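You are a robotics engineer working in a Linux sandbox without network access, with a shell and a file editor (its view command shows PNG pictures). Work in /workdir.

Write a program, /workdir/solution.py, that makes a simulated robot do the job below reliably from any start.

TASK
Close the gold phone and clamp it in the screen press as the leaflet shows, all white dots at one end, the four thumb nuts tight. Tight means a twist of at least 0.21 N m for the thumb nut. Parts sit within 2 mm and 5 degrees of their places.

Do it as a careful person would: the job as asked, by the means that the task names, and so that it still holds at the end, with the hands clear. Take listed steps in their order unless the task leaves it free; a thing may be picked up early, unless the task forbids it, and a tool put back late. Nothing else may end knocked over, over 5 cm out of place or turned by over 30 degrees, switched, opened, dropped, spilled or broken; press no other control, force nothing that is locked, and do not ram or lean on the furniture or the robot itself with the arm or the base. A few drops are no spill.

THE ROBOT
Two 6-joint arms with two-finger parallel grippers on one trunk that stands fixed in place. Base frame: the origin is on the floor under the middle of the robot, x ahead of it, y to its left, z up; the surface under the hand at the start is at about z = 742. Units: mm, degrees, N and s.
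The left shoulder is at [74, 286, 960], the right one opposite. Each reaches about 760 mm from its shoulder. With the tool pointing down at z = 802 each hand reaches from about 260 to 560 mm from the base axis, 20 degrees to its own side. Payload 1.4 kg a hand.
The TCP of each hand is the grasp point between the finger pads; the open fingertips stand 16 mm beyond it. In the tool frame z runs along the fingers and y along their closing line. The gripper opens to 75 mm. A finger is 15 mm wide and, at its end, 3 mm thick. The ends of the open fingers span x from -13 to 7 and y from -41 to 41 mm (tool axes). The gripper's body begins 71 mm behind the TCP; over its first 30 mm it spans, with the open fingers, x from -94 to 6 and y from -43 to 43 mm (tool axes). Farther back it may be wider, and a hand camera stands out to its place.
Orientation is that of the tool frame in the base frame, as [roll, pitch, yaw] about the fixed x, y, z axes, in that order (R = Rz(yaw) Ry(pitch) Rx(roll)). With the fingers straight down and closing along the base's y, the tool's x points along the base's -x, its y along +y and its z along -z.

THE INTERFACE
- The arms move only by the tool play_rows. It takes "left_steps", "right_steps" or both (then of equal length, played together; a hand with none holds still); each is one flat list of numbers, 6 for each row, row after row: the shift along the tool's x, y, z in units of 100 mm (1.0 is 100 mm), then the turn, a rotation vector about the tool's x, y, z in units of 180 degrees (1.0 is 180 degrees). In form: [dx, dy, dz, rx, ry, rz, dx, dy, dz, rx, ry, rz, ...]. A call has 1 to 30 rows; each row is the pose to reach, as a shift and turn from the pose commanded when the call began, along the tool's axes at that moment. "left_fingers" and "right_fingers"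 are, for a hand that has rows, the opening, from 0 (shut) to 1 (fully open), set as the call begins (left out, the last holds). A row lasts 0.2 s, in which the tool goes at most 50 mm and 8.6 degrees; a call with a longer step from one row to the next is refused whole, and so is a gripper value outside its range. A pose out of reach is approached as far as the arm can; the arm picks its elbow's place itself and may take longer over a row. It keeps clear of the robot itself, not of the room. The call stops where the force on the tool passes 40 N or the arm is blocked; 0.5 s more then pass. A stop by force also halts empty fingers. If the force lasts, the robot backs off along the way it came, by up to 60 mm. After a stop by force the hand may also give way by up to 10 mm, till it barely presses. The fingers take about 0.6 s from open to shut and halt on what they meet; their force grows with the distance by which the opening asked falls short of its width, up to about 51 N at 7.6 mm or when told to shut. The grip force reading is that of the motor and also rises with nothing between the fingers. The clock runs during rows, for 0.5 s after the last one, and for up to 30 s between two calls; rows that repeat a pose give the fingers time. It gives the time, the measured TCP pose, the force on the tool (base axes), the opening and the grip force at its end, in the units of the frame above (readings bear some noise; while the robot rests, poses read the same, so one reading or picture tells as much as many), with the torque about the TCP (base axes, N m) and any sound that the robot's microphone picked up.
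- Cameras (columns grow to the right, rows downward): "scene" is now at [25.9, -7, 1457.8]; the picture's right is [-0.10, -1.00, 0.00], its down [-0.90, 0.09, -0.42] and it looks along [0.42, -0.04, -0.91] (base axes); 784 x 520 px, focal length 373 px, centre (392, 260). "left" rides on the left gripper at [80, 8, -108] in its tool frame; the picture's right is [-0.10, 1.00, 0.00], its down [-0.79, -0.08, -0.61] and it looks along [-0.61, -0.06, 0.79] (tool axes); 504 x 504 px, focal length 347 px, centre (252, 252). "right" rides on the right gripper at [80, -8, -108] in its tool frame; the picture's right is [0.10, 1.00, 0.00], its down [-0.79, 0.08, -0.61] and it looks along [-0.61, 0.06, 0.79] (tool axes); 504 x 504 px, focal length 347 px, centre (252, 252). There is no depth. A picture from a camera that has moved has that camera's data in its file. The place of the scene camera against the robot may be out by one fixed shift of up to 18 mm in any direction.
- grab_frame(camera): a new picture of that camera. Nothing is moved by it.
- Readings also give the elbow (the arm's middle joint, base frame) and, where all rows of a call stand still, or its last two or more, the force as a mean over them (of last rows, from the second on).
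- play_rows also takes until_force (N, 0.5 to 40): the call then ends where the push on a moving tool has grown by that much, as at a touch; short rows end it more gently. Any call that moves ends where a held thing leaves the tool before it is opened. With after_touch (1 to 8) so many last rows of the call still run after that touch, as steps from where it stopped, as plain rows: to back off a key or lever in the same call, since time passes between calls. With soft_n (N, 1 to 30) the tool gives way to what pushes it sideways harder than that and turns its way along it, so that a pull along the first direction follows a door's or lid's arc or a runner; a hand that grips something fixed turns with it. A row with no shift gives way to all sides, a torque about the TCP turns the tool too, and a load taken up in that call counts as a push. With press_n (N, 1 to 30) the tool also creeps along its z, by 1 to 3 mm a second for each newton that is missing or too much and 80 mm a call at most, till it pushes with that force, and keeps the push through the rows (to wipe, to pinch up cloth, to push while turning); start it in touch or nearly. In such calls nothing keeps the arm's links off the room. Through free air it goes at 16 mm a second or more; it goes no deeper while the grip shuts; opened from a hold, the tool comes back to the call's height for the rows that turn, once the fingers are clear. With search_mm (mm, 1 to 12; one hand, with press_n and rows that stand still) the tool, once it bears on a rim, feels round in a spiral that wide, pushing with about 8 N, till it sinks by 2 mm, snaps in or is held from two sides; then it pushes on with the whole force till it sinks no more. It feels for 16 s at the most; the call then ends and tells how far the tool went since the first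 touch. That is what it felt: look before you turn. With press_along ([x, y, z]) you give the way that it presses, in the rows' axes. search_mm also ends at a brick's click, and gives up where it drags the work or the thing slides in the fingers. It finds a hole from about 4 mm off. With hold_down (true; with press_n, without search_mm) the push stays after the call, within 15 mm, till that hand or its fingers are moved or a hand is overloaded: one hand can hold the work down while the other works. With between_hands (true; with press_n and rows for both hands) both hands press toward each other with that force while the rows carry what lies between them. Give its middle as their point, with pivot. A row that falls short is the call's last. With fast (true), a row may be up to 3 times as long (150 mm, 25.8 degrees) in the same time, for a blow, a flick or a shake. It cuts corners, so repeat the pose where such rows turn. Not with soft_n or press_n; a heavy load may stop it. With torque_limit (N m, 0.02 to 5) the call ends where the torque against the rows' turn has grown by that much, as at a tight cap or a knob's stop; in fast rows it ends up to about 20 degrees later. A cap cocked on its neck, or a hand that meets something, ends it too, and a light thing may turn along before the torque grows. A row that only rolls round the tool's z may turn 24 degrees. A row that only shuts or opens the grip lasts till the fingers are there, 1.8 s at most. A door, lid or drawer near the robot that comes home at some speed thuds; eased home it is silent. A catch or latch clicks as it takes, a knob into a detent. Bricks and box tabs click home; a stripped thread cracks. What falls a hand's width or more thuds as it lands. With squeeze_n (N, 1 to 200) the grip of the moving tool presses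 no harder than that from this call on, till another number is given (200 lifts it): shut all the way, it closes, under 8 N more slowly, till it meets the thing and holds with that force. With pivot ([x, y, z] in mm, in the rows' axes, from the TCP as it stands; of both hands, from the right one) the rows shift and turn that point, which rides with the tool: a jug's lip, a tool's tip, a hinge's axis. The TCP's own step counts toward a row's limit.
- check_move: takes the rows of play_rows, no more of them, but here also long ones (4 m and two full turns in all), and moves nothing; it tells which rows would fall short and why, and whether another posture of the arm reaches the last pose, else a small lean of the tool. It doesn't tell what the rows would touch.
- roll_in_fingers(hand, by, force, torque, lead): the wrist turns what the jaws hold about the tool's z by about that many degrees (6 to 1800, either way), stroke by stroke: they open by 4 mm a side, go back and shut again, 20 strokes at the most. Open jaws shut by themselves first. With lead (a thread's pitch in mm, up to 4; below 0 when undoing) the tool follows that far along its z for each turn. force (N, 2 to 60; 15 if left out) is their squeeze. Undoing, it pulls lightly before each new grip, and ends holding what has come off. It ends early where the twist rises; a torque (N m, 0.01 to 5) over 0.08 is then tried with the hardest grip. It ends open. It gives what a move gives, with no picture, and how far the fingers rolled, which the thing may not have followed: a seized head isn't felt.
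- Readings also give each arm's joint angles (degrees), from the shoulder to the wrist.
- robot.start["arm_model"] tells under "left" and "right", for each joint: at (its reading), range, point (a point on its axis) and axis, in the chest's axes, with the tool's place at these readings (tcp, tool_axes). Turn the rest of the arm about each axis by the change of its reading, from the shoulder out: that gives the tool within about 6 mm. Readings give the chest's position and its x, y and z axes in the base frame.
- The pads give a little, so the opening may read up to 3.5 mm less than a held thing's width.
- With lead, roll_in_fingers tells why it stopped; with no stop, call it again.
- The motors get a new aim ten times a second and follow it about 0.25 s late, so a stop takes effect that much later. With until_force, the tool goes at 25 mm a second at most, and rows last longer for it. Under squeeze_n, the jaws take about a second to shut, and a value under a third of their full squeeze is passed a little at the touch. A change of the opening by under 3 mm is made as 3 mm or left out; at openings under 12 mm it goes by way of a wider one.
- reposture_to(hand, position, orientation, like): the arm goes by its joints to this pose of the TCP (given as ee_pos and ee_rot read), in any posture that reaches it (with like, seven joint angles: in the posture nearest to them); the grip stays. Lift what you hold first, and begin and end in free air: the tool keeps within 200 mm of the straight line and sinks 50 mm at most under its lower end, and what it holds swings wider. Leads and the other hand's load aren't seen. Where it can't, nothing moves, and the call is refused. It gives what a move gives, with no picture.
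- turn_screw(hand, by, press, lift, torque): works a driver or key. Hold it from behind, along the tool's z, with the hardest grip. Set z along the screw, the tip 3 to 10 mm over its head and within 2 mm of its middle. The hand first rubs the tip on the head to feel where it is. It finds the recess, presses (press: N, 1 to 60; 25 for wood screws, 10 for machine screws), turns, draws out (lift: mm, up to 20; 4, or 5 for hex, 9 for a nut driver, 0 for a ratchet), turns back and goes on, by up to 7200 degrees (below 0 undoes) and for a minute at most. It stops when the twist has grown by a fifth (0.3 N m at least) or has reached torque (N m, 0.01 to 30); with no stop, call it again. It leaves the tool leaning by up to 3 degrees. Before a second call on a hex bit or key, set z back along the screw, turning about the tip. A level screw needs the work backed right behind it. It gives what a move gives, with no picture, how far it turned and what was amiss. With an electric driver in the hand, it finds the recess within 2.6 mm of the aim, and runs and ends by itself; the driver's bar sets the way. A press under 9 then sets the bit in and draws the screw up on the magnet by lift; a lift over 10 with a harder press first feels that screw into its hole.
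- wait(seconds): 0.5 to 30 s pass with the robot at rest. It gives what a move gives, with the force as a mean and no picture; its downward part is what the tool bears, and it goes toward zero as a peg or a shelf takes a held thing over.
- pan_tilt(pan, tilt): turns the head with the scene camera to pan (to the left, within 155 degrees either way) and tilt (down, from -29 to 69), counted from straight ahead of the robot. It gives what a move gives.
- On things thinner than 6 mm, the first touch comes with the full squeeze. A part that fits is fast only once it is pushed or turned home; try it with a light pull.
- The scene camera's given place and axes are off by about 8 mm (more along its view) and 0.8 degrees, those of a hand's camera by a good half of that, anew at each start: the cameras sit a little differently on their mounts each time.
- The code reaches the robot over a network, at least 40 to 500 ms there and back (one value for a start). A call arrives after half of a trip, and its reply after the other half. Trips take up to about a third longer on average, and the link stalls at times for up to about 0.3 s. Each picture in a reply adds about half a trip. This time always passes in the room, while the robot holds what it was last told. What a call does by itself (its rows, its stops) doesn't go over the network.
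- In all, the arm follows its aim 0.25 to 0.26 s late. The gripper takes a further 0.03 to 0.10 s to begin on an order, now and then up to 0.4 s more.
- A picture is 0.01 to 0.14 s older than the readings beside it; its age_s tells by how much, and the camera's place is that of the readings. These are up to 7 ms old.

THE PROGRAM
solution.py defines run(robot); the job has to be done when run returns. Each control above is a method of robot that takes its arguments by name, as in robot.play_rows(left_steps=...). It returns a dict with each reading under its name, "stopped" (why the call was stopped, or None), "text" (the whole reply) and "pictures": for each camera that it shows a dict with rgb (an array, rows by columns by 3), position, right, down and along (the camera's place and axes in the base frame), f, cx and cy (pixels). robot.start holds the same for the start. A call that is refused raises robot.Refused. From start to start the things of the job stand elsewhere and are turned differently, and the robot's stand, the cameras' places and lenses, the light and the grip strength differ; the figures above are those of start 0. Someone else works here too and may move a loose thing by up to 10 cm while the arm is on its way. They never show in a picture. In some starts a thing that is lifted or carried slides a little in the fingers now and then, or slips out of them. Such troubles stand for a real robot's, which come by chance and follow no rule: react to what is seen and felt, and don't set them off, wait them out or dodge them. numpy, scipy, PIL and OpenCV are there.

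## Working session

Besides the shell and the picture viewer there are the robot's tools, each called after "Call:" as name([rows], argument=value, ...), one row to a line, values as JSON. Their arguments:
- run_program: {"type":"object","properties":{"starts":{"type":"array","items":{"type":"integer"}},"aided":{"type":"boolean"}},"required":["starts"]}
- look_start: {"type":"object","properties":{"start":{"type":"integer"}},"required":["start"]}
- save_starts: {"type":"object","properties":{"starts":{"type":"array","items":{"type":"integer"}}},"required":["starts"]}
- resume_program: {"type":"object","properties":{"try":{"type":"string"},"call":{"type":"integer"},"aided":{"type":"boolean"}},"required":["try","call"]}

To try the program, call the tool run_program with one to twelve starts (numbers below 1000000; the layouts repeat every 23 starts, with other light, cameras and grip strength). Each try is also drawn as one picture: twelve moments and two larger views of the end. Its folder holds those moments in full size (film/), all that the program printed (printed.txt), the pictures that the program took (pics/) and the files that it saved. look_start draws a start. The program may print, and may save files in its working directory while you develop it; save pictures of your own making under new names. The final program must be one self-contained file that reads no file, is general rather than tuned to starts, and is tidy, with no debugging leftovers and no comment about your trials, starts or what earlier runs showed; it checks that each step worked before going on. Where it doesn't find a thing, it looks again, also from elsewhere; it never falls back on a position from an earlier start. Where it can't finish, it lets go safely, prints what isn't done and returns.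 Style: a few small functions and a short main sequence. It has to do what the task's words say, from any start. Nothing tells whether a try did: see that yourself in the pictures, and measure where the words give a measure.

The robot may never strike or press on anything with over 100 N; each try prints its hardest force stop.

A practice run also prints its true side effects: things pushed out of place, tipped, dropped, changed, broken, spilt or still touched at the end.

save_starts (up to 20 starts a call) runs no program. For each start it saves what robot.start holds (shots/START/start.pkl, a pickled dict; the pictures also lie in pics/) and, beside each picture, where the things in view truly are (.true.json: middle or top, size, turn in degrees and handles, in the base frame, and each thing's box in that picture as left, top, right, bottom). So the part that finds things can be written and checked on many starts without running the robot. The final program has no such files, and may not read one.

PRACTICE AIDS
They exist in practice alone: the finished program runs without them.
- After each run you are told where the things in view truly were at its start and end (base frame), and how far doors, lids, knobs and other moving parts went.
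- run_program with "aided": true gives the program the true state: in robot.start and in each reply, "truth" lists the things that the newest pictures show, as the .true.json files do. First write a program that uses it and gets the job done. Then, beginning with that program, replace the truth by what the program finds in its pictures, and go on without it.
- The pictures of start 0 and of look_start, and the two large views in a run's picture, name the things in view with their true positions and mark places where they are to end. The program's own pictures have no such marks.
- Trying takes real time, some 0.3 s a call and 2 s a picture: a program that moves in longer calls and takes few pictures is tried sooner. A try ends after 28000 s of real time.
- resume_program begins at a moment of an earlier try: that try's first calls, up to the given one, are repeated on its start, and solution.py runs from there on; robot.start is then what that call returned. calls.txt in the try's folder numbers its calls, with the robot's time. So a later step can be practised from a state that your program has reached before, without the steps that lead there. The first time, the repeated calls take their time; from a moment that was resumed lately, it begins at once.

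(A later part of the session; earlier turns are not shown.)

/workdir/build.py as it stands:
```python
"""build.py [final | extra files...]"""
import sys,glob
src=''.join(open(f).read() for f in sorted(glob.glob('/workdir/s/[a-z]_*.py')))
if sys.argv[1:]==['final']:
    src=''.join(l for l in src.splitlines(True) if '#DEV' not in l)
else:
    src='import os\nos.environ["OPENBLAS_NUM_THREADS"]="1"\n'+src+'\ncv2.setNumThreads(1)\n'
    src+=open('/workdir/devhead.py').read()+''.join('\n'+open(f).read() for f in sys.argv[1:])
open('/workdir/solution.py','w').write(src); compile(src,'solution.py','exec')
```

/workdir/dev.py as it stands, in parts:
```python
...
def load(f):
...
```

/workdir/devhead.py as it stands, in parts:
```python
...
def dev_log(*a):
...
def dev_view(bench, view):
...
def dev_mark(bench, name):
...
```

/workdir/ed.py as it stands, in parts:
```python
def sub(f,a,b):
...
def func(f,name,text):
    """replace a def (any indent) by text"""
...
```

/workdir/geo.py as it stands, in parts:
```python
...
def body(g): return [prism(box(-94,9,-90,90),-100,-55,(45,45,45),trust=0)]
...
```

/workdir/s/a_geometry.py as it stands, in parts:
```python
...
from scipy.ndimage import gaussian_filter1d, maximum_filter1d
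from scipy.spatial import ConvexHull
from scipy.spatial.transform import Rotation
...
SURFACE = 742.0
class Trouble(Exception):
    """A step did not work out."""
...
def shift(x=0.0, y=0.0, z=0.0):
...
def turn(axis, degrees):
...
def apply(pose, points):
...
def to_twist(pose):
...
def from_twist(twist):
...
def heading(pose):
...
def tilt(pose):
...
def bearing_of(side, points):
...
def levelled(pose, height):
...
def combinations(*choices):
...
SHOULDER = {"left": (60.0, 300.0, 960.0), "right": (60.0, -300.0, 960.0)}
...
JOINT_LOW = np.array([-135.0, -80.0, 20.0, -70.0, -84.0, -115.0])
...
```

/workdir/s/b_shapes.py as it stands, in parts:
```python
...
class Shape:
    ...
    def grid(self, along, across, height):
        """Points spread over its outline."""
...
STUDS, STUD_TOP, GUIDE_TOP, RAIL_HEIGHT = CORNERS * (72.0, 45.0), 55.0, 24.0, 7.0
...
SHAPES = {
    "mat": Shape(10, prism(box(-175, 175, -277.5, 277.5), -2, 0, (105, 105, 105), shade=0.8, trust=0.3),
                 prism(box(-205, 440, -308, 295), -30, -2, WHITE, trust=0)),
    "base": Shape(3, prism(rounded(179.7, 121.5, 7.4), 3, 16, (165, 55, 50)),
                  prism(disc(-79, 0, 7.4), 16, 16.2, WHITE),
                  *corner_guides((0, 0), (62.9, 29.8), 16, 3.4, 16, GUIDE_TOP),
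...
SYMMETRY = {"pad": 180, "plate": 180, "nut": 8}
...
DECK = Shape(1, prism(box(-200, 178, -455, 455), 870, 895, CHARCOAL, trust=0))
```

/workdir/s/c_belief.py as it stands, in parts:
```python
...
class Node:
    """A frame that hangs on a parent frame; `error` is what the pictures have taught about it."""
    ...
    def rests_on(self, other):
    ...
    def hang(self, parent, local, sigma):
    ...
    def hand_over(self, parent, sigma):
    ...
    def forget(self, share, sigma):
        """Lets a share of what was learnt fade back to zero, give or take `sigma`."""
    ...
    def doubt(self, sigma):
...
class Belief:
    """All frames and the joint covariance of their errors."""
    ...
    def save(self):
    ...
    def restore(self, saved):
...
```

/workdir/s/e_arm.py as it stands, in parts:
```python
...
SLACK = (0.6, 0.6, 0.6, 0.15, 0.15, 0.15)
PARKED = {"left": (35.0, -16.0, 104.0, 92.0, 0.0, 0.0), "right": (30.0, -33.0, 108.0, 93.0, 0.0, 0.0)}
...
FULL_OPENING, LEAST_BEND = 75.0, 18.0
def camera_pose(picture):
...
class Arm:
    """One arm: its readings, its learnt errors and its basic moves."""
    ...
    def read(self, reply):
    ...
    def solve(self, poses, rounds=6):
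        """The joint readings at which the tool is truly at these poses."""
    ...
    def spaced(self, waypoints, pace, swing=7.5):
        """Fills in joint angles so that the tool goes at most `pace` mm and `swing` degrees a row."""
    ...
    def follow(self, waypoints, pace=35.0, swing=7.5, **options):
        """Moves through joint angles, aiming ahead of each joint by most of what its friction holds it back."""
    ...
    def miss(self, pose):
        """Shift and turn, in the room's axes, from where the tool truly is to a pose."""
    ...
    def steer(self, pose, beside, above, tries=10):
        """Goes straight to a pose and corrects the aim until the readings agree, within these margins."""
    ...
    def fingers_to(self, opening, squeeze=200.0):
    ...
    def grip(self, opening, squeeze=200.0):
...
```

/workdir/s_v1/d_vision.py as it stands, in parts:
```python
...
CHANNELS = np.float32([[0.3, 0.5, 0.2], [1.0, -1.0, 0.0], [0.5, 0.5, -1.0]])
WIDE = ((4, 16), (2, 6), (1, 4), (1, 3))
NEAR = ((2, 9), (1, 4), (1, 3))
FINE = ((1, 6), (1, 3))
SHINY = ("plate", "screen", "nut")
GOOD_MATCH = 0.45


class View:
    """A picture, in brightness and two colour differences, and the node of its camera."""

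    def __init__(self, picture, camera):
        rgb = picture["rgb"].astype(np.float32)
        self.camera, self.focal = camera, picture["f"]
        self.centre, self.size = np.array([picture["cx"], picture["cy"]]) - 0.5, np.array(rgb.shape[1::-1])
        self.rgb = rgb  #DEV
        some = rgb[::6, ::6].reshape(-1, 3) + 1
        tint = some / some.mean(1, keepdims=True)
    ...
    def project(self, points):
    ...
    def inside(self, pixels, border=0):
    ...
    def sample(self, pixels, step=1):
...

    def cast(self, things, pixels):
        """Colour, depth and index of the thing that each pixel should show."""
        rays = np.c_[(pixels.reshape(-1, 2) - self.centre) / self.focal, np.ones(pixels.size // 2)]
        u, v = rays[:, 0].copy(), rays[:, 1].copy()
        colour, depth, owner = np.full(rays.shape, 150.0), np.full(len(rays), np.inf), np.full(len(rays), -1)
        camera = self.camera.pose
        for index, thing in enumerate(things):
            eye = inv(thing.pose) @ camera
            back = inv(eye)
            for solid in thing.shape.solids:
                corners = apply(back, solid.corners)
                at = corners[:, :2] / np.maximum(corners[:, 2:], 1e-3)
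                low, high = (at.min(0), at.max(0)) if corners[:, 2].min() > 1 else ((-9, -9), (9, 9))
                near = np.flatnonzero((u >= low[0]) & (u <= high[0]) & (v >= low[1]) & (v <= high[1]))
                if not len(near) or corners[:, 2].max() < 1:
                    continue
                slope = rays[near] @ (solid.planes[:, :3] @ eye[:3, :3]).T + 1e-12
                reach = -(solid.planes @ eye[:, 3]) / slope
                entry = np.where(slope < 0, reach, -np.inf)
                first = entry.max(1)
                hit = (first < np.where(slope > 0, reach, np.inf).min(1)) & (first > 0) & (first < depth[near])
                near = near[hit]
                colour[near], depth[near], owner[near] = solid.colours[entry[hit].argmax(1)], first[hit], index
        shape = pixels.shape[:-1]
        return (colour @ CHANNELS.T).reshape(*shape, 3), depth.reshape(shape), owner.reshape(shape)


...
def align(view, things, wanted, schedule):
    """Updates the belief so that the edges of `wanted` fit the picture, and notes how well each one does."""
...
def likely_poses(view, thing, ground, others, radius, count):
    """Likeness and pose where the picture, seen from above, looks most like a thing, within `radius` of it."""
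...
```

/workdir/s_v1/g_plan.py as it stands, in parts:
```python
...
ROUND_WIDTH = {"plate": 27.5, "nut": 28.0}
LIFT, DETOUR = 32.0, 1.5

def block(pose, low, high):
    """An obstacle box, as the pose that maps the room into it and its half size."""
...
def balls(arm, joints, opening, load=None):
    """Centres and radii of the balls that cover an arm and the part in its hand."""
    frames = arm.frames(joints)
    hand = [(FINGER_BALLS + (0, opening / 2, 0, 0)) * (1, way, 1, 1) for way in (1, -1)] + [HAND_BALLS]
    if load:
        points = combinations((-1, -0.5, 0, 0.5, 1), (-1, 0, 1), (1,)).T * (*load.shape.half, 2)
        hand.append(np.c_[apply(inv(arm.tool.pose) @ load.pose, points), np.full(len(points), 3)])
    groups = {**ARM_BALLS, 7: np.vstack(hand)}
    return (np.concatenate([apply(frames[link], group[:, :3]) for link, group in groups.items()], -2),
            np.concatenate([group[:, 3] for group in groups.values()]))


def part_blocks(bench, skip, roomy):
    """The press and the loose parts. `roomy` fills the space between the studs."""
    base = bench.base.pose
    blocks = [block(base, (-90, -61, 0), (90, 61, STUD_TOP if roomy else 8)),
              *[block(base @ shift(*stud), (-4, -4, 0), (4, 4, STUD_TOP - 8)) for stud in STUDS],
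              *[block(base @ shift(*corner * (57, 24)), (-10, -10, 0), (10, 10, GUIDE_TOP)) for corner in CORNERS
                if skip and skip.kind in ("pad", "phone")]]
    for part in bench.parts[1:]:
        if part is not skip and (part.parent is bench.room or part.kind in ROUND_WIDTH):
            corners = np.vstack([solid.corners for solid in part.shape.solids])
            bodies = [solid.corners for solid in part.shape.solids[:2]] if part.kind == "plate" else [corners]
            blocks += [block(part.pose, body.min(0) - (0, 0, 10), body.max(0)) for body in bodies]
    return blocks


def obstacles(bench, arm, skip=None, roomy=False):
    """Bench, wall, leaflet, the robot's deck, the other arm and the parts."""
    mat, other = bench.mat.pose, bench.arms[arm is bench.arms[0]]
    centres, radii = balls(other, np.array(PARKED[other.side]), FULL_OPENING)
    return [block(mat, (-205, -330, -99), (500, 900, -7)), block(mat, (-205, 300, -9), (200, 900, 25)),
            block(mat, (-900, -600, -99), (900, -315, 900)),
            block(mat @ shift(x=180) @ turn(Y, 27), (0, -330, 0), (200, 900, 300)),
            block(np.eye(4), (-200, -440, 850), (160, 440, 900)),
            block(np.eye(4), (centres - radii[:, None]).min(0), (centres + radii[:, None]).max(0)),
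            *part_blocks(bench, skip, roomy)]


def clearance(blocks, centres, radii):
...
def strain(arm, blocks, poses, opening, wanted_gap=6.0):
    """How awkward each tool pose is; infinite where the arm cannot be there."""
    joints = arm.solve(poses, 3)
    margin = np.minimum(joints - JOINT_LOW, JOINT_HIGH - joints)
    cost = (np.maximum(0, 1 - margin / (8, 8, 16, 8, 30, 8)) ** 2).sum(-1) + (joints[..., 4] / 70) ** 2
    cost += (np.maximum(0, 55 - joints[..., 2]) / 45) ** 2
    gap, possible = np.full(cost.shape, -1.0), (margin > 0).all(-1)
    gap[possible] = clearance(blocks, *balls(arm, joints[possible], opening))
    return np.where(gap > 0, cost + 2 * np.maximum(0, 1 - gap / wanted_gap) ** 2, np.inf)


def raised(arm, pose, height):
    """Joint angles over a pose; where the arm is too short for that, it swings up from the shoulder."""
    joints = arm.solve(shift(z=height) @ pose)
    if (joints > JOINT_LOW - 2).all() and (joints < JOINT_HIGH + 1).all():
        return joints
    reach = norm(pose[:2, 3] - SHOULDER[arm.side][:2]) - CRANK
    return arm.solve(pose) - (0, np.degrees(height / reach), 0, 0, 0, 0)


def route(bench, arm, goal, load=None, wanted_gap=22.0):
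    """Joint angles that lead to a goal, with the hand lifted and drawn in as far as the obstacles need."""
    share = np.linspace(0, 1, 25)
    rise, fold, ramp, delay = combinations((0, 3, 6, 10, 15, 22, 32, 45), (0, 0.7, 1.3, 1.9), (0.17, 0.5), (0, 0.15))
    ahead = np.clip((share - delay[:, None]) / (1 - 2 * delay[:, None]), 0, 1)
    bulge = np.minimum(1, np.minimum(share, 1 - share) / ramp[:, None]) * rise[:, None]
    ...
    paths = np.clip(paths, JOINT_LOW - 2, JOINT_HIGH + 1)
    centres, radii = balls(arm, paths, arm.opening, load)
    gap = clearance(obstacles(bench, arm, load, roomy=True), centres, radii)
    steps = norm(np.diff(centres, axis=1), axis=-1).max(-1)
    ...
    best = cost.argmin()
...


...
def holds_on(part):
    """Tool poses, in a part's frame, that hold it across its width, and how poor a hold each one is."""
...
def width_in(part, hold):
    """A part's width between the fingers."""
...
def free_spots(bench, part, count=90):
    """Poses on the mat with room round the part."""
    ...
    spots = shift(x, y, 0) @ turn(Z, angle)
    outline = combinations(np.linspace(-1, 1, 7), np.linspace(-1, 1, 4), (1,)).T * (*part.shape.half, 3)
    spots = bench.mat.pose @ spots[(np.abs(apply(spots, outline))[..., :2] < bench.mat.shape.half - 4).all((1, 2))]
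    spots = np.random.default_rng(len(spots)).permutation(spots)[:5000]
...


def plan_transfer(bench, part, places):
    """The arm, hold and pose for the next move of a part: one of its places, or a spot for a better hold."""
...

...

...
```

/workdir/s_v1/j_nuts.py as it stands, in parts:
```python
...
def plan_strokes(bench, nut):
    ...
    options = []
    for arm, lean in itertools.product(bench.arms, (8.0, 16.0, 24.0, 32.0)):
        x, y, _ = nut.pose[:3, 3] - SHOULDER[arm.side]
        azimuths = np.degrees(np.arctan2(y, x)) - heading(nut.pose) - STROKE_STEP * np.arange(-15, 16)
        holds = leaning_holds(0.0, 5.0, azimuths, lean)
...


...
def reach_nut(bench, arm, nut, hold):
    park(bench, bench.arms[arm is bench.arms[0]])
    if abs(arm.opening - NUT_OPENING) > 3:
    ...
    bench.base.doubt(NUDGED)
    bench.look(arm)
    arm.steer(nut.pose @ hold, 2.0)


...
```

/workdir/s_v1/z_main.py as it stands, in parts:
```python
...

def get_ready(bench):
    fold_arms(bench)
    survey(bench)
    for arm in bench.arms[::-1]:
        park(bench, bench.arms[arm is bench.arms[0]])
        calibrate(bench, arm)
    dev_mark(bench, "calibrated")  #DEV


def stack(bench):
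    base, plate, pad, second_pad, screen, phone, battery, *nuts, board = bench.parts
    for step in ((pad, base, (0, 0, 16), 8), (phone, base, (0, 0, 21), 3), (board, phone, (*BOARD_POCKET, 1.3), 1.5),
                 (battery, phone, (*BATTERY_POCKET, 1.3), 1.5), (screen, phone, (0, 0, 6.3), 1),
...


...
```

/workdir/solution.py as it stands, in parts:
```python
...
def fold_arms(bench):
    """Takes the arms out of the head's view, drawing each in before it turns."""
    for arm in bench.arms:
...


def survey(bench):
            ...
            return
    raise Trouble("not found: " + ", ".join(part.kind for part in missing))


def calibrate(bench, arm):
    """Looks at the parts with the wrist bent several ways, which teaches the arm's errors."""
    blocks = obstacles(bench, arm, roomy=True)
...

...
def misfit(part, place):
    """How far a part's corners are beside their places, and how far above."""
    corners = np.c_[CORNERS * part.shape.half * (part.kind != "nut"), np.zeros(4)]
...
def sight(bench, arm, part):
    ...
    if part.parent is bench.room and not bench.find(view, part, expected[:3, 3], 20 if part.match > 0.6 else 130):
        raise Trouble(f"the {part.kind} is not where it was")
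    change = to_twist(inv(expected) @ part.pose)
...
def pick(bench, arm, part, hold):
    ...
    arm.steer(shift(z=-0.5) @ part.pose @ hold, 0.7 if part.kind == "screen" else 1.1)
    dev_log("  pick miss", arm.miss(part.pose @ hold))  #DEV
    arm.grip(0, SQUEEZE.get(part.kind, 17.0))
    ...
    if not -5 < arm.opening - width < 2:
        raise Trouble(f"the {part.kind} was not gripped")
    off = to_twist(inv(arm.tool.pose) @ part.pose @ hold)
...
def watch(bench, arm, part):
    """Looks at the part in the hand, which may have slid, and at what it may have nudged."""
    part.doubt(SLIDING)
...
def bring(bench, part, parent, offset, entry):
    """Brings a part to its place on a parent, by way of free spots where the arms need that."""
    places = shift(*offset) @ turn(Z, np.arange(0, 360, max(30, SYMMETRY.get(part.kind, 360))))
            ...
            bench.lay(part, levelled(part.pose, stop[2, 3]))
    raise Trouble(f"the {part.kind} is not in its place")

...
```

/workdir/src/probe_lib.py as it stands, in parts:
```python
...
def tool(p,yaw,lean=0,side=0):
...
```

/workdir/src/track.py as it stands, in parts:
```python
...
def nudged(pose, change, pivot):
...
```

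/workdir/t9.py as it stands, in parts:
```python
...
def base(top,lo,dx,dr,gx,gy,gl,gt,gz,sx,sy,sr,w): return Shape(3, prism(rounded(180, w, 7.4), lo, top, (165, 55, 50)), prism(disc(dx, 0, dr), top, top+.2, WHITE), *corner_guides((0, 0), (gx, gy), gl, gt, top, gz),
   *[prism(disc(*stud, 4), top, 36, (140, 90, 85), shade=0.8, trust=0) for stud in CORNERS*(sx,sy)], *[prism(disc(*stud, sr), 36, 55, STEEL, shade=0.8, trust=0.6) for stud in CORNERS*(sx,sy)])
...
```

```bash
cd /workdir && cat > /tmp/e2.py <<'E'
import sys; sys.path.insert(0,'/workdir')
from ed import *
func('d','cast','''
    def cast(self, things, pixels):
        return cast(things, self.camera.pose, (pixels - self.centre) / self.focal)

    def shows_reversed(self, things, part):
        """Whether the mark of a part shows at the other end than it should."""
        mark = part.shape.solids[1].corners.mean(0) + 0.6 * combinations((-1, 1), (-1, 1), (0,)).T
        pixels = self.project(apply(part.pose, [mark, mark * (-1, -1, 1)]))[0]
        colour, _, owner = self.cast(things, pixels)
        expected, seen = (np.subtract(*pair.mean(1)) for pair in (colour, self.sample(pixels)))
        shown = self.inside(pixels).all() and (owner == things.index(part)).all()
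        return shown and seen @ expected < -0.25 * expected @ expected
''')
sub('d','''class View:
''','''def cast(things, camera, slopes):
    """Colour, depth and index of the thing that each ray from a camera meets first."""
    rays = np.c_[slopes.reshape(-1, 2), np.ones(slopes.size // 2)]
    u, v = rays[:, 0].copy(), rays[:, 1].copy()
    colour, depth, owner = np.full(rays.shape, 150.0), np.full(len(rays), np.inf), np.full(len(rays), -1)
    for index, thing in enumerate(things):
        eye = inv(thing.pose) @ camera
        back = inv(eye)
        for solid in thing.shape.solids:
            corners = apply(back, solid.corners)
            at = corners[:, :2] / np.maximum(corners[:, 2:], 1e-3)
            low, high = (at.min(0), at.max(0)) if corners[:, 2].min() > 1 else ((-9, -9), (9, 9))
            near = np.flatnonzero((u >= low[0]) & (u <= high[0]) & (v >= low[1]) & (v <= high[1]))
            if not len(near) or corners[:, 2].max() < 1:
                continue
            slope = rays[near] @ (solid.planes[:, :3] @ eye[:3, :3]).T + 1e-12
            reach = -(solid.planes @ eye[:, 3]) / slope
            entry = np.where(slope < 0, reach, -np.inf)
            first = entry.max(1)
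            hit = (first < np.where(slope > 0, reach, np.inf).min(1)) & (first > 0) & (first < depth[near])
            near = near[hit]
            colour[near], depth[near], owner[near] = solid.colours[entry[hit].argmax(1)], first[hit], index
    shape = slopes.shape[:-1]
    return (colour @ CHANNELS.T).reshape(*shape, 3), depth.reshape(shape), owner.reshape(shape)


def tops(things, points):
    """The height of these things, seen from far above, at each point."""
    sky = shift(*points.mean(0)[:2], 1e5) @ turn(X, 180.0)
    rays = apply(inv(sky), points)
    return np.maximum(1e5 - cast(things, sky, rays[:, :2] / rays[:, 2:])[1], SURFACE - 2)


def resting(shape, pose, supports):
    """The pose in which a shape comes to lie on what is under it."""
    foot = shape.grid(27, 9, 0) * (*(1 - 2.5 / shape.half), 0)
    heights = tops(supports, apply(levelled(pose, SURFACE), foot))
    along, across, height = linprog((0, 0, 1), -(foot + (0, 0, 1)), -heights, bounds=(None, None)).x
    return levelled(pose, height) @ turn(Y, -np.degrees(np.arctan(along))) @ turn(X, np.degrees(np.arctan(across)))


class View:
''')
sub('d','GOOD_MATCH = 0.45','GOOD_MATCH, SURE_MATCH, WELL_SEEN = 0.45, 0.65, 15')
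sub('a','from scipy.spatial import ConvexHull','from scipy.optimize import linprog\nfrom scipy.spatial import ConvexHull')
E
python3 /tmp/e2.py
cat > s/f_bench.py <<'E'


# ---------------------------------------------------------------- the bench as the robot knows it

KINDS = ("base", "plate", "pad", "pad", "screen", "phone", "battery", "nut", "nut", "nut", "nut", "board")
LYING = (4, 4, 0.1, 0.1, 0.1, 5)
PERCHED = (4, 4, 1.5, 2.5, 2.5, 5)
EXACT = np.zeros(6)
LEAST_MERIT = {"nut": 1.15, "battery": 1.05, "board": 0.85, "phone": 0.75}


class Bench:
    """The robot, the mat and the parts, and the ways to look at them."""

    def __init__(self, robot):
        self.robot, self.belief = robot, Belief()
        self.room = Node(self.belief, None, np.eye(4), EXACT, DECK)
        self.arms = [Arm(robot, side, self.room) for side in SHOULDER]
        self.head, self.place = (Node(self.belief, self.room, np.eye(4), EXACT) for _ in range(2))
        self.mat, self.rails, *self.parts = [Node(self.belief, self.room, shift(z=-SURFACE), EXACT, SHAPES[kind], kind)
                                             for kind in ("mat", "rails", *KINDS)]
        self.base, self.plate = self.parts[:2]

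    def other(self, arm):
        return self.arms[arm is self.arms[0]]

    def scenery(self):
        hands = [node for arm in self.arms for node in (arm.tool, *arm.fingers)]
        return [self.mat, self.room, *hands, *[thing for thing in (self.rails, *self.parts) if thing.pose[2, 3] > 0]]

    def picture(self, arm):
        """A view from a hand, taken once the arm has stopped swinging."""
        for _ in range(5):
            picture = self.robot.grab_frame(camera=arm.side)["pictures"][arm.side]
            swing = to_twist(inv(arm.measured @ arm.camera.local) @ camera_pose(picture))
            if norm(swing[:3]) < 2 and norm(swing[3:]) < 0.35:
                break
            dev_log("  swinging", swing)  #DEV
            arm.rest()
        travelled = norm((arm.joints - arm.pictured) * (1, 1, 0.5, 0.5, 0.5, 0.3))
        arm.tool.forget(min(1.0, 0.1 + travelled / 40), SLACK)
        arm.pictured = arm.joints
        return View(picture, arm.camera)

    def overview(self, pan, down):
        self.robot.pan_tilt(pan=pan, tilt=down)
        self.robot.wait(seconds=0.5)
        picture = self.robot.grab_frame(camera="scene")["pictures"]["scene"]
        self.head.hang(self.room, camera_pose(picture), (12, 12, 15, 0.6, 0.6, 0.6))
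        return View(picture, self.head)

    def track(self, view, schedule):
        """Fits all that is known to a view, and turns round the parts that show their mark at the other end."""
        things = self.scenery()
        wanted = [thing for thing in things if thing.kind != "robot" or thing.parent is view.camera.parent]
        align(view, things, wanted, schedule)
        for part in self.parts:
            marked = part.kind not in SYMMETRY and part.parent is self.room and view.camera is not self.head
            if marked and part.seen > WELL_SEEN and part.match > 0.3 and view.shows_reversed(things, part):
                dev_log("REVERSED", part.kind)  #DEV
                self.lay(part, part.pose @ turn(Z, 180.0))
                align(view, things, [part], NEAR)
        dev_view(self, view)  #DEV

    def look(self, arm, part):
        """Updates the belief from a hand's view; with more doubt if the part at work or the press fits poorly."""
        view, before = self.picture(arm), self.belief.save()
        self.track(view, NEAR)
        matches = {thing: thing.match for thing in (part, self.base) if thing.seen > WELL_SEEN}
        if min(matches.values(), default=1) < SURE_MATCH:
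            first = self.belief.save()
            self.belief.restore(before)
            arm.tool.doubt((3, 3, 3, 0.7, 0.7, 0.7))
            self.base.doubt((3, 3, 0, 0, 0, 3))
            part.doubt((4, 4, 1.5, 3, 3, 6))
            self.track(view, WIDE)
            dev_log("  second look", list(matches.values()), [thing.match for thing in matches])  #DEV
            if sum(thing.match - match for thing, match in matches.items()) < 0.08:
                self.belief.restore(first)
        return view

    def lay(self, part, pose):
        """Takes a part to lie at a pose: flat if that is all on the mat, else roughly so."""
        corners = apply(inv(self.mat.pose) @ pose, part.shape.grid(2, 2, 0))
        flat = part is self.mat or (np.abs(corners) < (*(self.mat.shape.half + 3), 1)).all()
        part.hang(self.room, pose, LYING if flat else PERCHED)

    def on_bench(self, pose):
        x, y, _ = apply(inv(self.mat.pose), pose[:3, 3])
        return abs(x) < 210 and -320 < y < 290

    def supports(self, part):
        return [thing for thing in self.scenery() if thing.kind != "robot" and thing is not part and not thing.rests_on(part)]

    def settled(self, view, part, pose):
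        """Where a part that is seen at this pose truly lies: farther along the line of sight, on what is there."""
        sight, supports = pose[:3, 3] - view.camera.pose[:3, 3], self.supports(part)
        for height in SURFACE + np.arange(40, -4, -3):
            rest = resting(part.shape, shift(*sight * (height - pose[2, 3]) / sight[2]) @ pose, supports)
            if rest[2, 3] > height - 1.5:
                break
        return rest

    def find(self, view, part, around, radius, strayed=False):
        """Seeks a part in a view, near a point at the height of its foot. One that has strayed may lie on others."""
        before = self.belief.save()
        ground = [thing for thing in self.scenery() if thing is not part and (thing is self.mat or thing.rests_on(part))]
        others = [thing for thing in self.scenery()
                  if thing not in (part, *ground) and (not strayed or thing.kind in ("robot", part.kind))]
        part.hang(self.room, shift(*around) @ turn(Z, heading(part.pose)), LYING)
        guesses = [(likeness, pose) for likeness, pose in likely_poses(view, part, ground, others, radius, 12)
                   if (self.on_bench(pose) if ground else pose[:2, 0] @ pose[:2, 3] > 0)]
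        guesses = [guess for guess in guesses[:3] if guess[0] > 0.7 * guesses[0][0]]
        guesses += [(likeness + 0.05, self.settled(view, part, pose)) for likeness, pose in guesses if strayed]
        best, chosen = LEAST_MERIT.get(part.kind, 0.9) + 0.05 * strayed, before
        for likeness, pose in guesses:
            self.lay(part, pose)
            align(view, self.scenery(), [part], NEAR if view.camera is not self.head or not ground else FINE)
            dev_log("find", part.kind, pose[:3, 3], heading(pose), part.match, part.seen, likeness)  #DEV
            if part.match + likeness > best and part.seen > WELL_SEEN:
                best, chosen = part.match + likeness, self.belief.save()
            self.belief.restore(before)
        self.belief.restore(chosen)
        return chosen is not before
E
cat > /tmp/e3.py <<'E'
import sys; sys.path.insert(0,'/workdir')
from ed import *
sub('g','''        points = combinations((-1, -0.5, 0, 0.5, 1), (-1, 0, 1), (1,)).T * (*load.shape.half, 2)
        hand.append(np.c_[apply(inv(arm.tool.pose) @ load.pose, points), np.full(len(points), 3)])
''','''        hand.append(np.c_[apply(inv(arm.tool.pose) @ load.pose, load.shape.grid(5, 3, 2)), np.full(15, 3)])
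''')
sub('g','''            blocks += [block(part.pose, body.min(0) - (0, 0, 10), body.max(0)) for body in bodies]''','''            blocks += [block(part.pose, body.min(0) - (0, 0, 10), body.max(0) - (0, 0, 2.5)) for body in bodies]''')
sub('g','''    mat, other = bench.mat.pose, bench.arms[arm is bench.arms[0]]''','''    mat, other = bench.mat.pose, bench.other(arm)''')
sub('g','''    for part in bench.parts[1:]:
        if part is not skip and''','''    blocks += [block(bench.rails.pose, rail.corners.min(0), rail.corners.max(0)) for rail in bench.rails.shape.solids]
    for part in bench.parts[1:]:
        if part is not skip and''')
sub('g','(joints > JOINT_LOW - 2).all()','(joints > JOINT_LOW - 1).all()')
sub('g','(8, 8, 16, 8, 30, 8)','(8, 8, 8, 8, 30, 8)')
sub('g','''    centres, radii = balls(arm, paths, arm.opening, load)
''','''    paths[..., 3] = np.minimum(paths[..., 3], MOST_FOLD - paths[..., 2])
    centres, radii = balls(arm, paths, arm.opening, load)
''')
sub('g','LIFT, DETOUR = 32.0, 1.5','LIFT, MOST_FOLD, DETOUR = 32.0, 204.0, 1.5')
sub('g','''    outline = combinations(np.linspace(-1, 1, 7), np.linspace(-1, 1, 4), (1,)).T * (*part.shape.half, 3)
''','''    outline = part.shape.grid(9, 5, 1)
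''')
func('g','plan_transfer','''
def efforts(bench, part, poses, spare):
    """How awkward it is to hold a part, by pose, arm and hold, with the fingers open by `spare` more than it needs."""
    holds, poor = holds_on(part)
    width = max(width_in(part, hold) for hold in holds)
    return np.stack([strain(arm, obstacles(bench, arm, part), poses[:, None] @ holds, width + spare)
                     for arm in bench.arms], 1) + poor / 2


def plan_transfer(bench, part, parent, places):
    """Arm, hold, parent and place for the next move of a part: one of its places, or a spot for a better hold."""
    taking = efforts(bench, part, part.pose[None], 10)
    placing = efforts(bench, part, parent.pose @ places, 4) * (1 if part.kind == "nut" else 3)
    stops, costs = places, taking + placing
    if costs.min() > taking.min() + placing.min() + DETOUR or not np.isfinite(costs.min()):
        spots = free_spots(bench, part)
        there = efforts(bench, part, spots, 14)
        onward = np.minimum((there + placing.min(0)).min((1, 2)), there.min((1, 2)) + placing.min() + 3 * DETOUR)
        stops, costs = np.vstack([stops, spots]), np.vstack([costs, taking + there + onward[:, None, None] + DETOUR])
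    if not np.isfinite(costs.min()):
        raise Trouble(f"the {part.kind} cannot be brought to its place")
    stop, arm, hold = np.unravel_index(costs.argmin(), costs.shape)
    holds = holds_on(part)[0]  #DEV
    dev_log("plan", part.kind, bench.arms[arm].side, "direct" if stop < len(places) else "via", "off %.0f az %.0f lean %.0f" % (holds[hold][0, 3], heading(holds[hold]), 180 - tilt(holds[hold])), taking.min(), placing.min(), costs.min(), bench.arms[arm].solve(part.pose @ holds[hold]).round(), bench.arms[arm].solve((parent.pose if stop < len(places) else np.eye(4)) @ stops[stop] @ holds[hold]).round())  #DEV
    return bench.arms[arm], holds_on(part)[0][hold], parent if stop < len(places) else bench.room, stops[stop]


def touches_on(part, side):
    """Tool poses that set the tip of the shut fingers on a part's top."""
    spots = apply(part.pose, part.shape.grid(3, 3, 0) * 0.45)
    spots[:, 2] = tops([part], spots)
    azimuth, lean, roll = combinations((-20, 0, 20), (15, 30, 40, 48, 55, 62), (-90, -50, 0, 50, 90))
    hands = turn(Z, bearing_of(side, spots[4]) + azimuth) @ turn(Y, 180 - lean) @ turn(Z, roll)
    tips = apply(hands, combinations((7, -5), (2, -2), (16,)).T)
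    lowest = tips[np.arange(len(tips)), tips[..., 2].argmin(1)]
    return (shift(*spots.T)[:, None] @ shift(*-lowest.T) @ hands).reshape(-1, 4, 4)


def plan_drag(bench, part):
    """Arm, touch and shift that draw a part to where it is easier to hold."""
    angle, length = combinations(np.radians(np.arange(0, 360, 15)), (25, 40, 55, 70, 85))
    moves = np.c_[length * np.cos(angle), length * np.sin(angle), 0 * angle]
    swept = apply(part.pose, part.shape.grid(9, 5, 1)) + moves[:, None, None] * np.array([0.35, 0.7, 1])[:, None, None]
    gap = clearance(obstacles(bench, bench.arms[0], part, roomy=True)[1:], swept, 0).min(1)
    later = np.minimum(efforts(bench, part, shift(*moves.T) @ part.pose, 10).min((1, 2)), 10)
    nearer = norm(part.pose[:3, 3] + moves - bench.mat.pose[:3, 3], axis=1) / 100
    move = moves[(later + nearer + length / 50 + np.maximum(0, 1 - gap)).argmin()]
    options = []
    for arm in bench.arms:
        touches, blocks = touches_on(part, arm.side), obstacles(bench, arm, part)
        cost = strain(arm, blocks, touches, 0) + strain(arm, blocks, shift(*move) @ touches, 0)
        aside = np.cross(apply(touches, (1, 0, 16))[:, 0] - part.pose[:3, 3], move)[:, 2] / norm(move)
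        options += zip(cost + np.abs(aside) / 30, itertools.repeat(arm), touches)
    cost, arm, touch = min(options, key=lambda option: option[0])
    dev_log("drag", part.kind, arm.side, move, later.min(), cost, arm.solve(touch).round())  #DEV
    if not np.isfinite(cost):
        raise Trouble(f"the {part.kind} cannot be reached")
    return arm, inv(part.pose) @ touch, move
''')
E
python3 /tmp/e3.py
cat > s/h_skills.py <<'E'


# ---------------------------------------------------------------- looking round

HEAD_POSES = ((10, 55), (20, 60), (0, 50))
WRIST_POSES = ((0, 0, 0, 140), (20, 20, 50, 110), (-10, -20, -50, 110), (25, -15, 0, 100))


def travel(bench, arm, goal, load=None, wanted_gap=22.0):
    """Takes an arm round the obstacles to these joint angles, gently at both ends."""
    speed = (35, 7.5) if load else (50, 14)
    path = np.vstack([arm.joints, arm.spaced([arm.joints, *route(bench, arm, np.array(goal), load, wanted_gap)], *speed)])
    setting_out, arriving = 0.6 * path[0] + 0.4 * path[1], path[-1] + np.outer((0.45, 0.15, 0), path[-2] - path[-1])
    arm.follow([setting_out, *path[1:-1], *arriving], *np.multiply(speed, 1.05))


def withdraw(arm, height=LIFT, **options):
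    arm.follow([raised(arm, arm.tool.pose, height)], pace=10, **options)


def is_parked(arm):
    return np.abs(arm.joints - PARKED[arm.side]).max() < 5


def park(bench, arm):
    if not is_parked(arm):
        travel(bench, arm, PARKED[arm.side], wanted_gap=40)


def fold_arms(bench):
    """Takes the arms out of the head's view, drawing each in before it turns."""
    for arm in bench.arms:
        arm.follow([np.r_[arm.joints[0], PARKED[arm.side][1:]], np.array(PARKED[arm.side])])


def hover(bench, arm, points, weights, wrist):
    """Takes a hand, with the wrist in a given pose, to where its camera shows most of some points."""
    lean, swing, roll, height = map(float, wrist)
    places = apply(bench.mat.pose, combinations(np.arange(-160, 120, 20), np.arange(-240, 200, 20), (height,)).T)
    poses = (shift(*places.T) @ turn(Z, bearing_of(arm.side, places))
             @ turn(Y, 180 - lean) @ turn(X, swing) @ turn(Z, roll))
    sights = apply(inv(poses @ arm.camera.local), points)
    off = norm(sights[..., :2] / np.maximum(sights[..., 2:], 1) - (0, -0.3), axis=-1)
    cost = 100 * strain(arm, obstacles(bench, arm, roomy=True), poses, FULL_OPENING, 70) - np.exp(-5 * off ** 2) @ weights
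    park(bench, bench.other(arm))
    if np.isfinite(cost.min()):
        travel(bench, arm, arm.solve(poses[cost.argmin()]), wanted_gap=50)


def views(bench, last_seen):
    """Views of the bench: from the head, then from the hands, first of where things were last seen."""
    for arm in bench.arms:
        park(bench, arm)
    for pan, down in HEAD_POSES:
        yield bench.overview(pan, down)
    for point in (*last_seen, *apply(bench.mat.pose, 0.6 * bench.mat.shape.grid(2, 3, 0))):
        if point[2] > 0:
            arm = min(bench.arms, key=lambda one: abs(norm(point - SHOULDER[one.side]) - 450))
            hover(bench, arm, [point], [100], (15, 0, 0, 120))
            yield bench.picture(arm)


def survey(bench, missing, strayed=False):
    """Looks round until the missing things are found."""
    for view in views(bench, [thing.pose[:3, 3] for thing in missing]):
        if bench.mat not in missing:
            bench.track(view, NEAR if view.camera is bench.head else WIDE)
        elif not bench.find(view, bench.mat, (450, 100, SURFACE), 300):
            continue
        height = {"screen": RAIL_HEIGHT * (not strayed)}
        missing = [part for part in bench.parts if part in missing
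                   and not bench.find(view, part, apply(bench.mat.pose, (0, 0, height.get(part.kind, 0))), 370, strayed)]
        dev_view(bench, view)  #DEV
        if not missing:
            return
    raise Trouble("not found: " + ", ".join(thing.kind for thing in missing))


def calibrate(bench, arm):
    """Looks at the parts with the wrist bent several ways, which teaches the arm's errors."""
    sizes = [norm(part.shape.half) for part in bench.parts]
    for wrist, opening in zip(WRIST_POSES, (FULL_OPENING, 25, 50, FULL_OPENING)):
        hover(bench, arm, [part.pose[:3, 3] for part in bench.parts], sizes, wrist)
        arm.grip(opening)
        view = bench.picture(arm)
        if wrist is WRIST_POSES[0]:
            align(view, [arm.tool, *arm.fingers], arm.fingers, NEAR)
        bench.track(view, WIDE)
E
cat > s/i_parts.py <<'E'


# ---------------------------------------------------------------- moving parts

SQUEEZE = {"plate": 35.0, "nut": 20.0}
WEIGHT = {"plate": 2.5}
DRAG_PUSH, AWKWARD = 4.0, 3.0
HELD = (0.7, 0.7, 0.2, 0.5, 0.5, 1.5)
SLIDING = (0.3, 0.3, 0.2, 0.7, 0.7, 0.7)
NUDGED = (0.4, 0.4, 0.0, 0.0, 0.0, 0.3)
LET_GO = (0.7, 0.7, 0.5, 1, 1, 1)


def hold_of(arm, part):
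    return inv(part.pose) @ arm.tool.pose


def holds(arm, part):
    return -5 < arm.opening - width_in(part, hold_of(arm, part)) < 2


def misfit(part, place):
    """How far a part's corners are beside their places, and how far above."""
    corners = part.shape.grid(2, 2, 0) * (part.kind != "nut")
    off = apply(inv(place.pose) @ part.pose, corners) - corners
    dev_log("  misfit", part.kind, to_twist(inv(place.pose) @ part.pose), part.match)  #DEV
    return np.abs(off[:, :2]).max(), off[:, 2].max()


def sight(bench, arm, part):
    """Looks at a part from above, and seeks it near by if it fits poorly. It must not have moved much."""
    expected = part.pose
    part.doubt((3, 3, 0, 0, 0, 3))
    view = bench.look(arm, part)
    doubtful = part.match < (SURE_MATCH if part.parent is bench.room else GOOD_MATCH)
    if doubtful and not bench.find(view, part, expected[:3, 3], 130, strayed=True) and part.match < GOOD_MATCH:
        raise Trouble(f"the {part.kind} is not where it was")
    change = to_twist(inv(expected) @ part.pose)
    if norm(change[:3]) > 15 or abs(change[5]) > 15:
        raise Trouble(f"the {part.kind} has moved")


def approach(bench, arm, part, hold, opening):
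    """Brings the fingers, opened so far, from above to a pose on a part."""
    park(bench, bench.other(arm))
    arm.grip(opening, 20)
    travel(bench, arm, raised(arm, part.pose @ hold, LIFT))
    sight(bench, arm, part)
    arm.steer(shift(z=2) @ part.pose @ hold, 1.3, 2.5, tries=6)
    arm.steer(shift(z=-0.7) @ part.pose @ hold, 3, 0.9, tries=5)
    dev_log("  pick miss", arm.miss(part.pose @ hold))  #DEV


def pick(bench, arm, part, hold):
    approach(bench, arm, part, hold, width_in(part, hold) + (14 if part.parent is bench.room else 6))
    arm.grip(0, SQUEEZE.get(part.kind, 17.0))
    dev_log("  grip", part.kind, width_in(part, hold), arm.opening)  #DEV
    if not holds(arm, part):
        raise Trouble(f"the {part.kind} was not gripped")
    off = to_twist(inv(arm.tool.pose) @ part.pose @ hold)
    part.hang(arm.tool, from_twist(off * (1, 0, 1, 1, 1, part.kind in ROUND_WIDTH)) @ inv(hold), HELD)
    arm.weight = WEIGHT.get(part.kind, 0.3)
    bench.look(arm, part)
    dev_log("  held", to_twist(inv(hold) @ hold_of(arm, part)), part.match)  #DEV
    withdraw(arm)


def drag(bench, part):
    """Draws a part that lies out of reach nearer, with the fingertips on its top."""
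    arm, touch, move = plan_drag(bench, part)
    approach(bench, arm, part, touch, 0)
    path = arm.solve(shift(*np.outer(move, np.linspace(0, 1, 6))) @ arm.tool.pose)
    arm.weight = -DRAG_PUSH
    arm.follow(path[:1])
    arm.follow(path[1:], pace=5)
    arm.weight = 0.0
    withdraw(arm)
    bench.lay(part, resting(part.shape, shift(*move) @ part.pose, bench.supports(part)))
    bench.find(bench.look(arm, part), part, part.pose[:3, 3], 100, strayed=True)
    dev_mark(bench, "dragged")  #DEV


def watch(bench, arm, part):
    """Looks at the part in the hand, which may have slid, and at what it may have nudged."""
    if not holds(arm, part):
        raise Trouble(f"the {part.kind} has slipped out")
    part.doubt(SLIDING)
    for other in bench.parts:
        other.doubt(NUDGED if other is not part else EXACT)
    bench.look(arm, part)
    if bench.place.rests_on(bench.base) and bench.base.seen > WELL_SEEN and bench.base.match < 0.3:
        raise Trouble("the press is not where it was")


def lower(bench, arm, part, entry, slack):
    """Lowers a held part onto its place, past guides of height `entry`, until it is seen to sit there."""
    def over(height):
        return bench.place.pose @ shift(z=height) @ hold_of(arm, part)

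    travel(bench, arm, raised(arm, over(entry), LIFT), part)
    watch(bench, arm, part)
    for leeway in (1.0, 1.1, 1.3, 1.6):
        arm.steer(over(entry + 4), 2.5 * slack, 2.5)
        watch(bench, arm, part)
        arm.steer(over(entry + 2), 0.6 * slack, 1.2 * slack, tries=8)
        if entry > 4:
            arm.steer(over(entry - 3), slack, 2, tries=4)
        arm.steer(over(-0.8), 2 * slack, 0.5 + 0.5 * slack, tries=5)
        watch(bench, arm, part)
        beside, above = misfit(part, bench.place)
        if beside < leeway * slack * (0.9 + 0.4 * (entry > 2)) and above < leeway * (slack + 0.06 * entry):
            return
    raise Trouble(f"the {part.kind} does not go down")


def let_go(arm):
    arm.weight = 0.0
    arm.follow([arm.solve(shift(z=8) @ arm.tool.pose)], pace=2.5, **arm.fingers_to(arm.opening + 6))
    withdraw(arm, LIFT - 8)


def put(bench, arm, part, parent, place, entry):
    """Puts the part in the hand down at a place on a parent."""
    aside = parent is bench.room
    bench.place.hang(parent, place, EXACT)
    lower(bench, arm, part, *((0, 2.5) if aside else (entry, 1.0)))
    part.hand_over(parent, LET_GO)
    if aside:
        bench.lay(part, levelled(part.pose, place[2, 3]))
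    let_go(arm)


def set_aside(bench, arm, part):
    spots = free_spots(bench, part, 300)
    cost = strain(arm, obstacles(bench, arm, part), spots @ hold_of(arm, part), arm.opening + 14)
    if not np.isfinite(cost).any():
        raise Trouble(f"there is no room for the {part.kind}")
    put(bench, arm, part, bench.room, spots[cost.argmin()], 0)


def free_hand(bench, arm):
    """Empties a hand and lifts it clear. What it holds is set aside; what it has lost is taken to lie under it."""
    arm.rest()
    for part in bench.parts:
        if part.parent is arm.tool and holds(arm, part):
            withdraw(arm)
            return set_aside(bench, arm, part)
        if part.parent is arm.tool:
            bench.lay(part, resting(part.shape, part.pose, bench.supports(part)))
            part.match = 0.0
    let_go(arm)


def recover(bench, part):
    """Frees the hands, and seeks the part at work and the press if they were not seen where they should be."""
    for arm in bench.arms:
        if not is_parked(arm):
            free_hand(bench, arm)
    lost = [thing for thing in (bench.base, part) if thing.match < GOOD_MATCH and (thing is part or thing.seen > WELL_SEEN)]
    if lost:
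        survey(bench, lost, strayed=True)


def persist(bench, part, step, tries=10):
    """Repeats a step, which is told how often it has been tried, until it says that it is done."""
    trouble = None
    for count in range(tries):
        try:
            if trouble:
                recover(bench, part)
            trouble = None
            if step(count):
                return
        except Trouble as error:
            trouble = error
            dev_log("TROUBLE", trouble)  #DEV
            dev_mark(bench, "trouble")  #DEV
    raise trouble or Trouble(f"the {part.kind} is not in its place")


def bring(bench, part, parent, offset, entry):
    """Brings a part to its place on a parent, by way of free spots where the arms need that."""
    places = shift(*offset) @ turn(Z, np.arange(0, 360, max(30, SYMMETRY.get(part.kind, 360))))

    def step(count):
        if part.parent is bench.room and efforts(bench, part, part.pose[None], 10).min() > AWKWARD + count:
            return drag(bench, part)
        arm, hold, target, place = plan_transfer(bench, part, parent, places)
        pick(bench, arm, part, hold)
        put(bench, arm, part, target, place, entry)
        if target is not parent:
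            return False
        bench.look(arm, part)
        beside, above = misfit(part, bench.place)
        dev_mark(bench, part.kind)  #DEV
        return part.match > GOOD_MATCH - 0.04 * count and max(beside - 1.7, above - 1.3 - 0.06 * entry) < 0.15 * count

    persist(bench, part, step)
E
python3 - <<'E'
import sys; sys.path.insert(0,'/workdir')
from ed import *
func('z','get_ready','''
def get_ready(bench):
    fold_arms(bench)
    survey(bench, [bench.mat, *bench.parts])
    for arm in bench.arms[::-1]:
        calibrate(bench, arm)
    bench.rails.hang(bench.room, levelled(bench.parts[KINDS.index("screen")].pose, SURFACE), EXACT)
    dev_mark(bench, "calibrated")  #DEV
''')
sub('z','(0, 0, 16), 8), (phone, base, (0, 0, 21), 3)','(0, 0, 16.5), 8), (phone, base, (0, 0, 21.7), 3)')
s=open('/workdir/s/j_nuts.py').read().replace('bench.look(arm)','bench.look(arm, nut)').replace('bench.arms[arm is bench.arms[0]]','bench.other(arm)')
s=s.replace('''        x, y, _ = nut.pose[:3, 3] - SHOULDER[arm.side]
        azimuths = np.degrees(np.arctan2(y, x)) - heading''','''        azimuths = bearing_of(arm.side, nut.pose[:3, 3]) - heading''')
open('/workdir/s/j_nuts.py','w').write(s)
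E
cat > x6.py <<'E'
def stack(bench):
    for part in bench.parts[1:]:
        dev_log('effort', part.kind, efforts(bench, part, part.pose[None], 10).min())
    for part in bench.parts[:0:-1]:
        if efforts(bench, part, part.pose[None], 10).min() > AWKWARD:
            def step(count):
                e = efforts(bench, part, part.pose[None], 10)
                dev_log('effort', part.kind, e.min())
                if e.min() > AWKWARD + count: return drag(bench, part)
                _, a, h = np.unravel_index(e.argmin(), e.shape)
                pick(bench, bench.arms[a], part, holds_on(part)[0][h])
                set_aside(bench, bench.arms[a], part)
                return True
            persist(bench, part, step, 5)
E
python3 build.py x6.py; cat t9.py | head -40
```

```text
from fit import *
def screen(lo,dx,dy,dr,sx,sw,sl,w,r): return Shape(2.5, prism(rounded(124, w, r), lo, 3, (42, 42, 42), shade=0.9, trust=.6), prism(disc(dx, dy, dr), 3, 3.1, WHITE, trust=3), prism(box(sx-sw, sx+sw, -sl, sl), 3, 3.1, (150, 150, 150), trust=2))
fit('screen',screen,dict(lo=1.5,dx=-56,dy=17.8,dr=3.3,sx=-56,sw=1,sl=5,w=58,r=7),[('015',[59,61,62,63,64,65,66,67,68,69,70,71,72,73])],4)
def base(top,lo,dx,dr,gx,gy,gl,gt,gz,sx,sy,sr,w): return Shape(3, prism(rounded(180, w, 7.4), lo, top, (165, 55, 50)), prism(disc(dx, 0, dr), top, top+.2, WHITE), *corner_guides((0, 0), (gx, gy), gl, gt, top, gz),
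   *[prism(disc(*stud, 4), top, 36, (140, 90, 85), shade=0.8, trust=0) for stud in CORNERS*(sx,sy)], *[prism(disc(*stud, sr), 36, 55, STEEL, shade=0.8, trust=0.6) for stud in CORNERS*(sx,sy)])
fit('base',base,dict(top=15,lo=0,dx=-79.3,dr=7.4,gx=63.3,gy=30.1,gl=16.2,gt=3.2,gz=23,sx=72.3,sy=45.1,sr=4,w=122),[('015',[13,14,16,17,25,29,33,41,45,47,49,53,54,57,65,69,77,78,81])],3)
def phone(lo,hi,fz,dx,dy,bx,by,bw,bh,gt,gz,ax,aw,ah,fl,fw,wall): return Shape(2.5, prism(rounded(123.5, 57.5, 7), fz-.2, fz-.1, (150, 125, 85), trust=0),
  *rim(rounded(124, 58, 7), rounded(124-2*wall, 58-2*wall, 7-wall), lo, hi, (200, 170, 115), shade=0.42, trust=0.6), prism(rounded(fl, fw, 3), fz-.1, fz, (85, 85, 87), trust=0.3),
  prism(disc(dx, dy, 3), fz, fz+.2, WHITE), *corner_guides((bx,by), (bw, bh), 7, gt, fz, gz), *corner_guides((ax,0), (aw, ah), 10, gt, fz, gz))
fit('phone',lambda **k: phone(hi=7,**k),dict(lo=1,fz=1.2,dx=-52.1,dy=21.9,bx=-39.1,by=-3.2,bw=15.6,bh=18.5,gt=1.6,gz=1.9,ax=20.1,aw=34.6,ah=17.5,fl=116,fw=50,wall=1.6),[('015',[18,19,21,25,26,27,29,32,33,45,49,53,57])],3)
def plate(t,kr,kl,kz,hx,hy,hr,w): return Shape(3, prism(box(-84, 84, -w, w), t, 5, (190, 190, 195), shade=0.55), prism(disc(0, 0, kr), kl, kz, CHARCOAL), *[prism(disc(*stud, hr), 5, 5.1, CHARCOAL) for stud in CORNERS*(hx,hy)])
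fit('plate',plate,dict(t=0,kr=13.6,kl=13,kz=28,hx=72.3,hy=45.1,hr=4.85,w=56),[('015',[7,8,9,25,41,57,65,82,83,84])],3)
```

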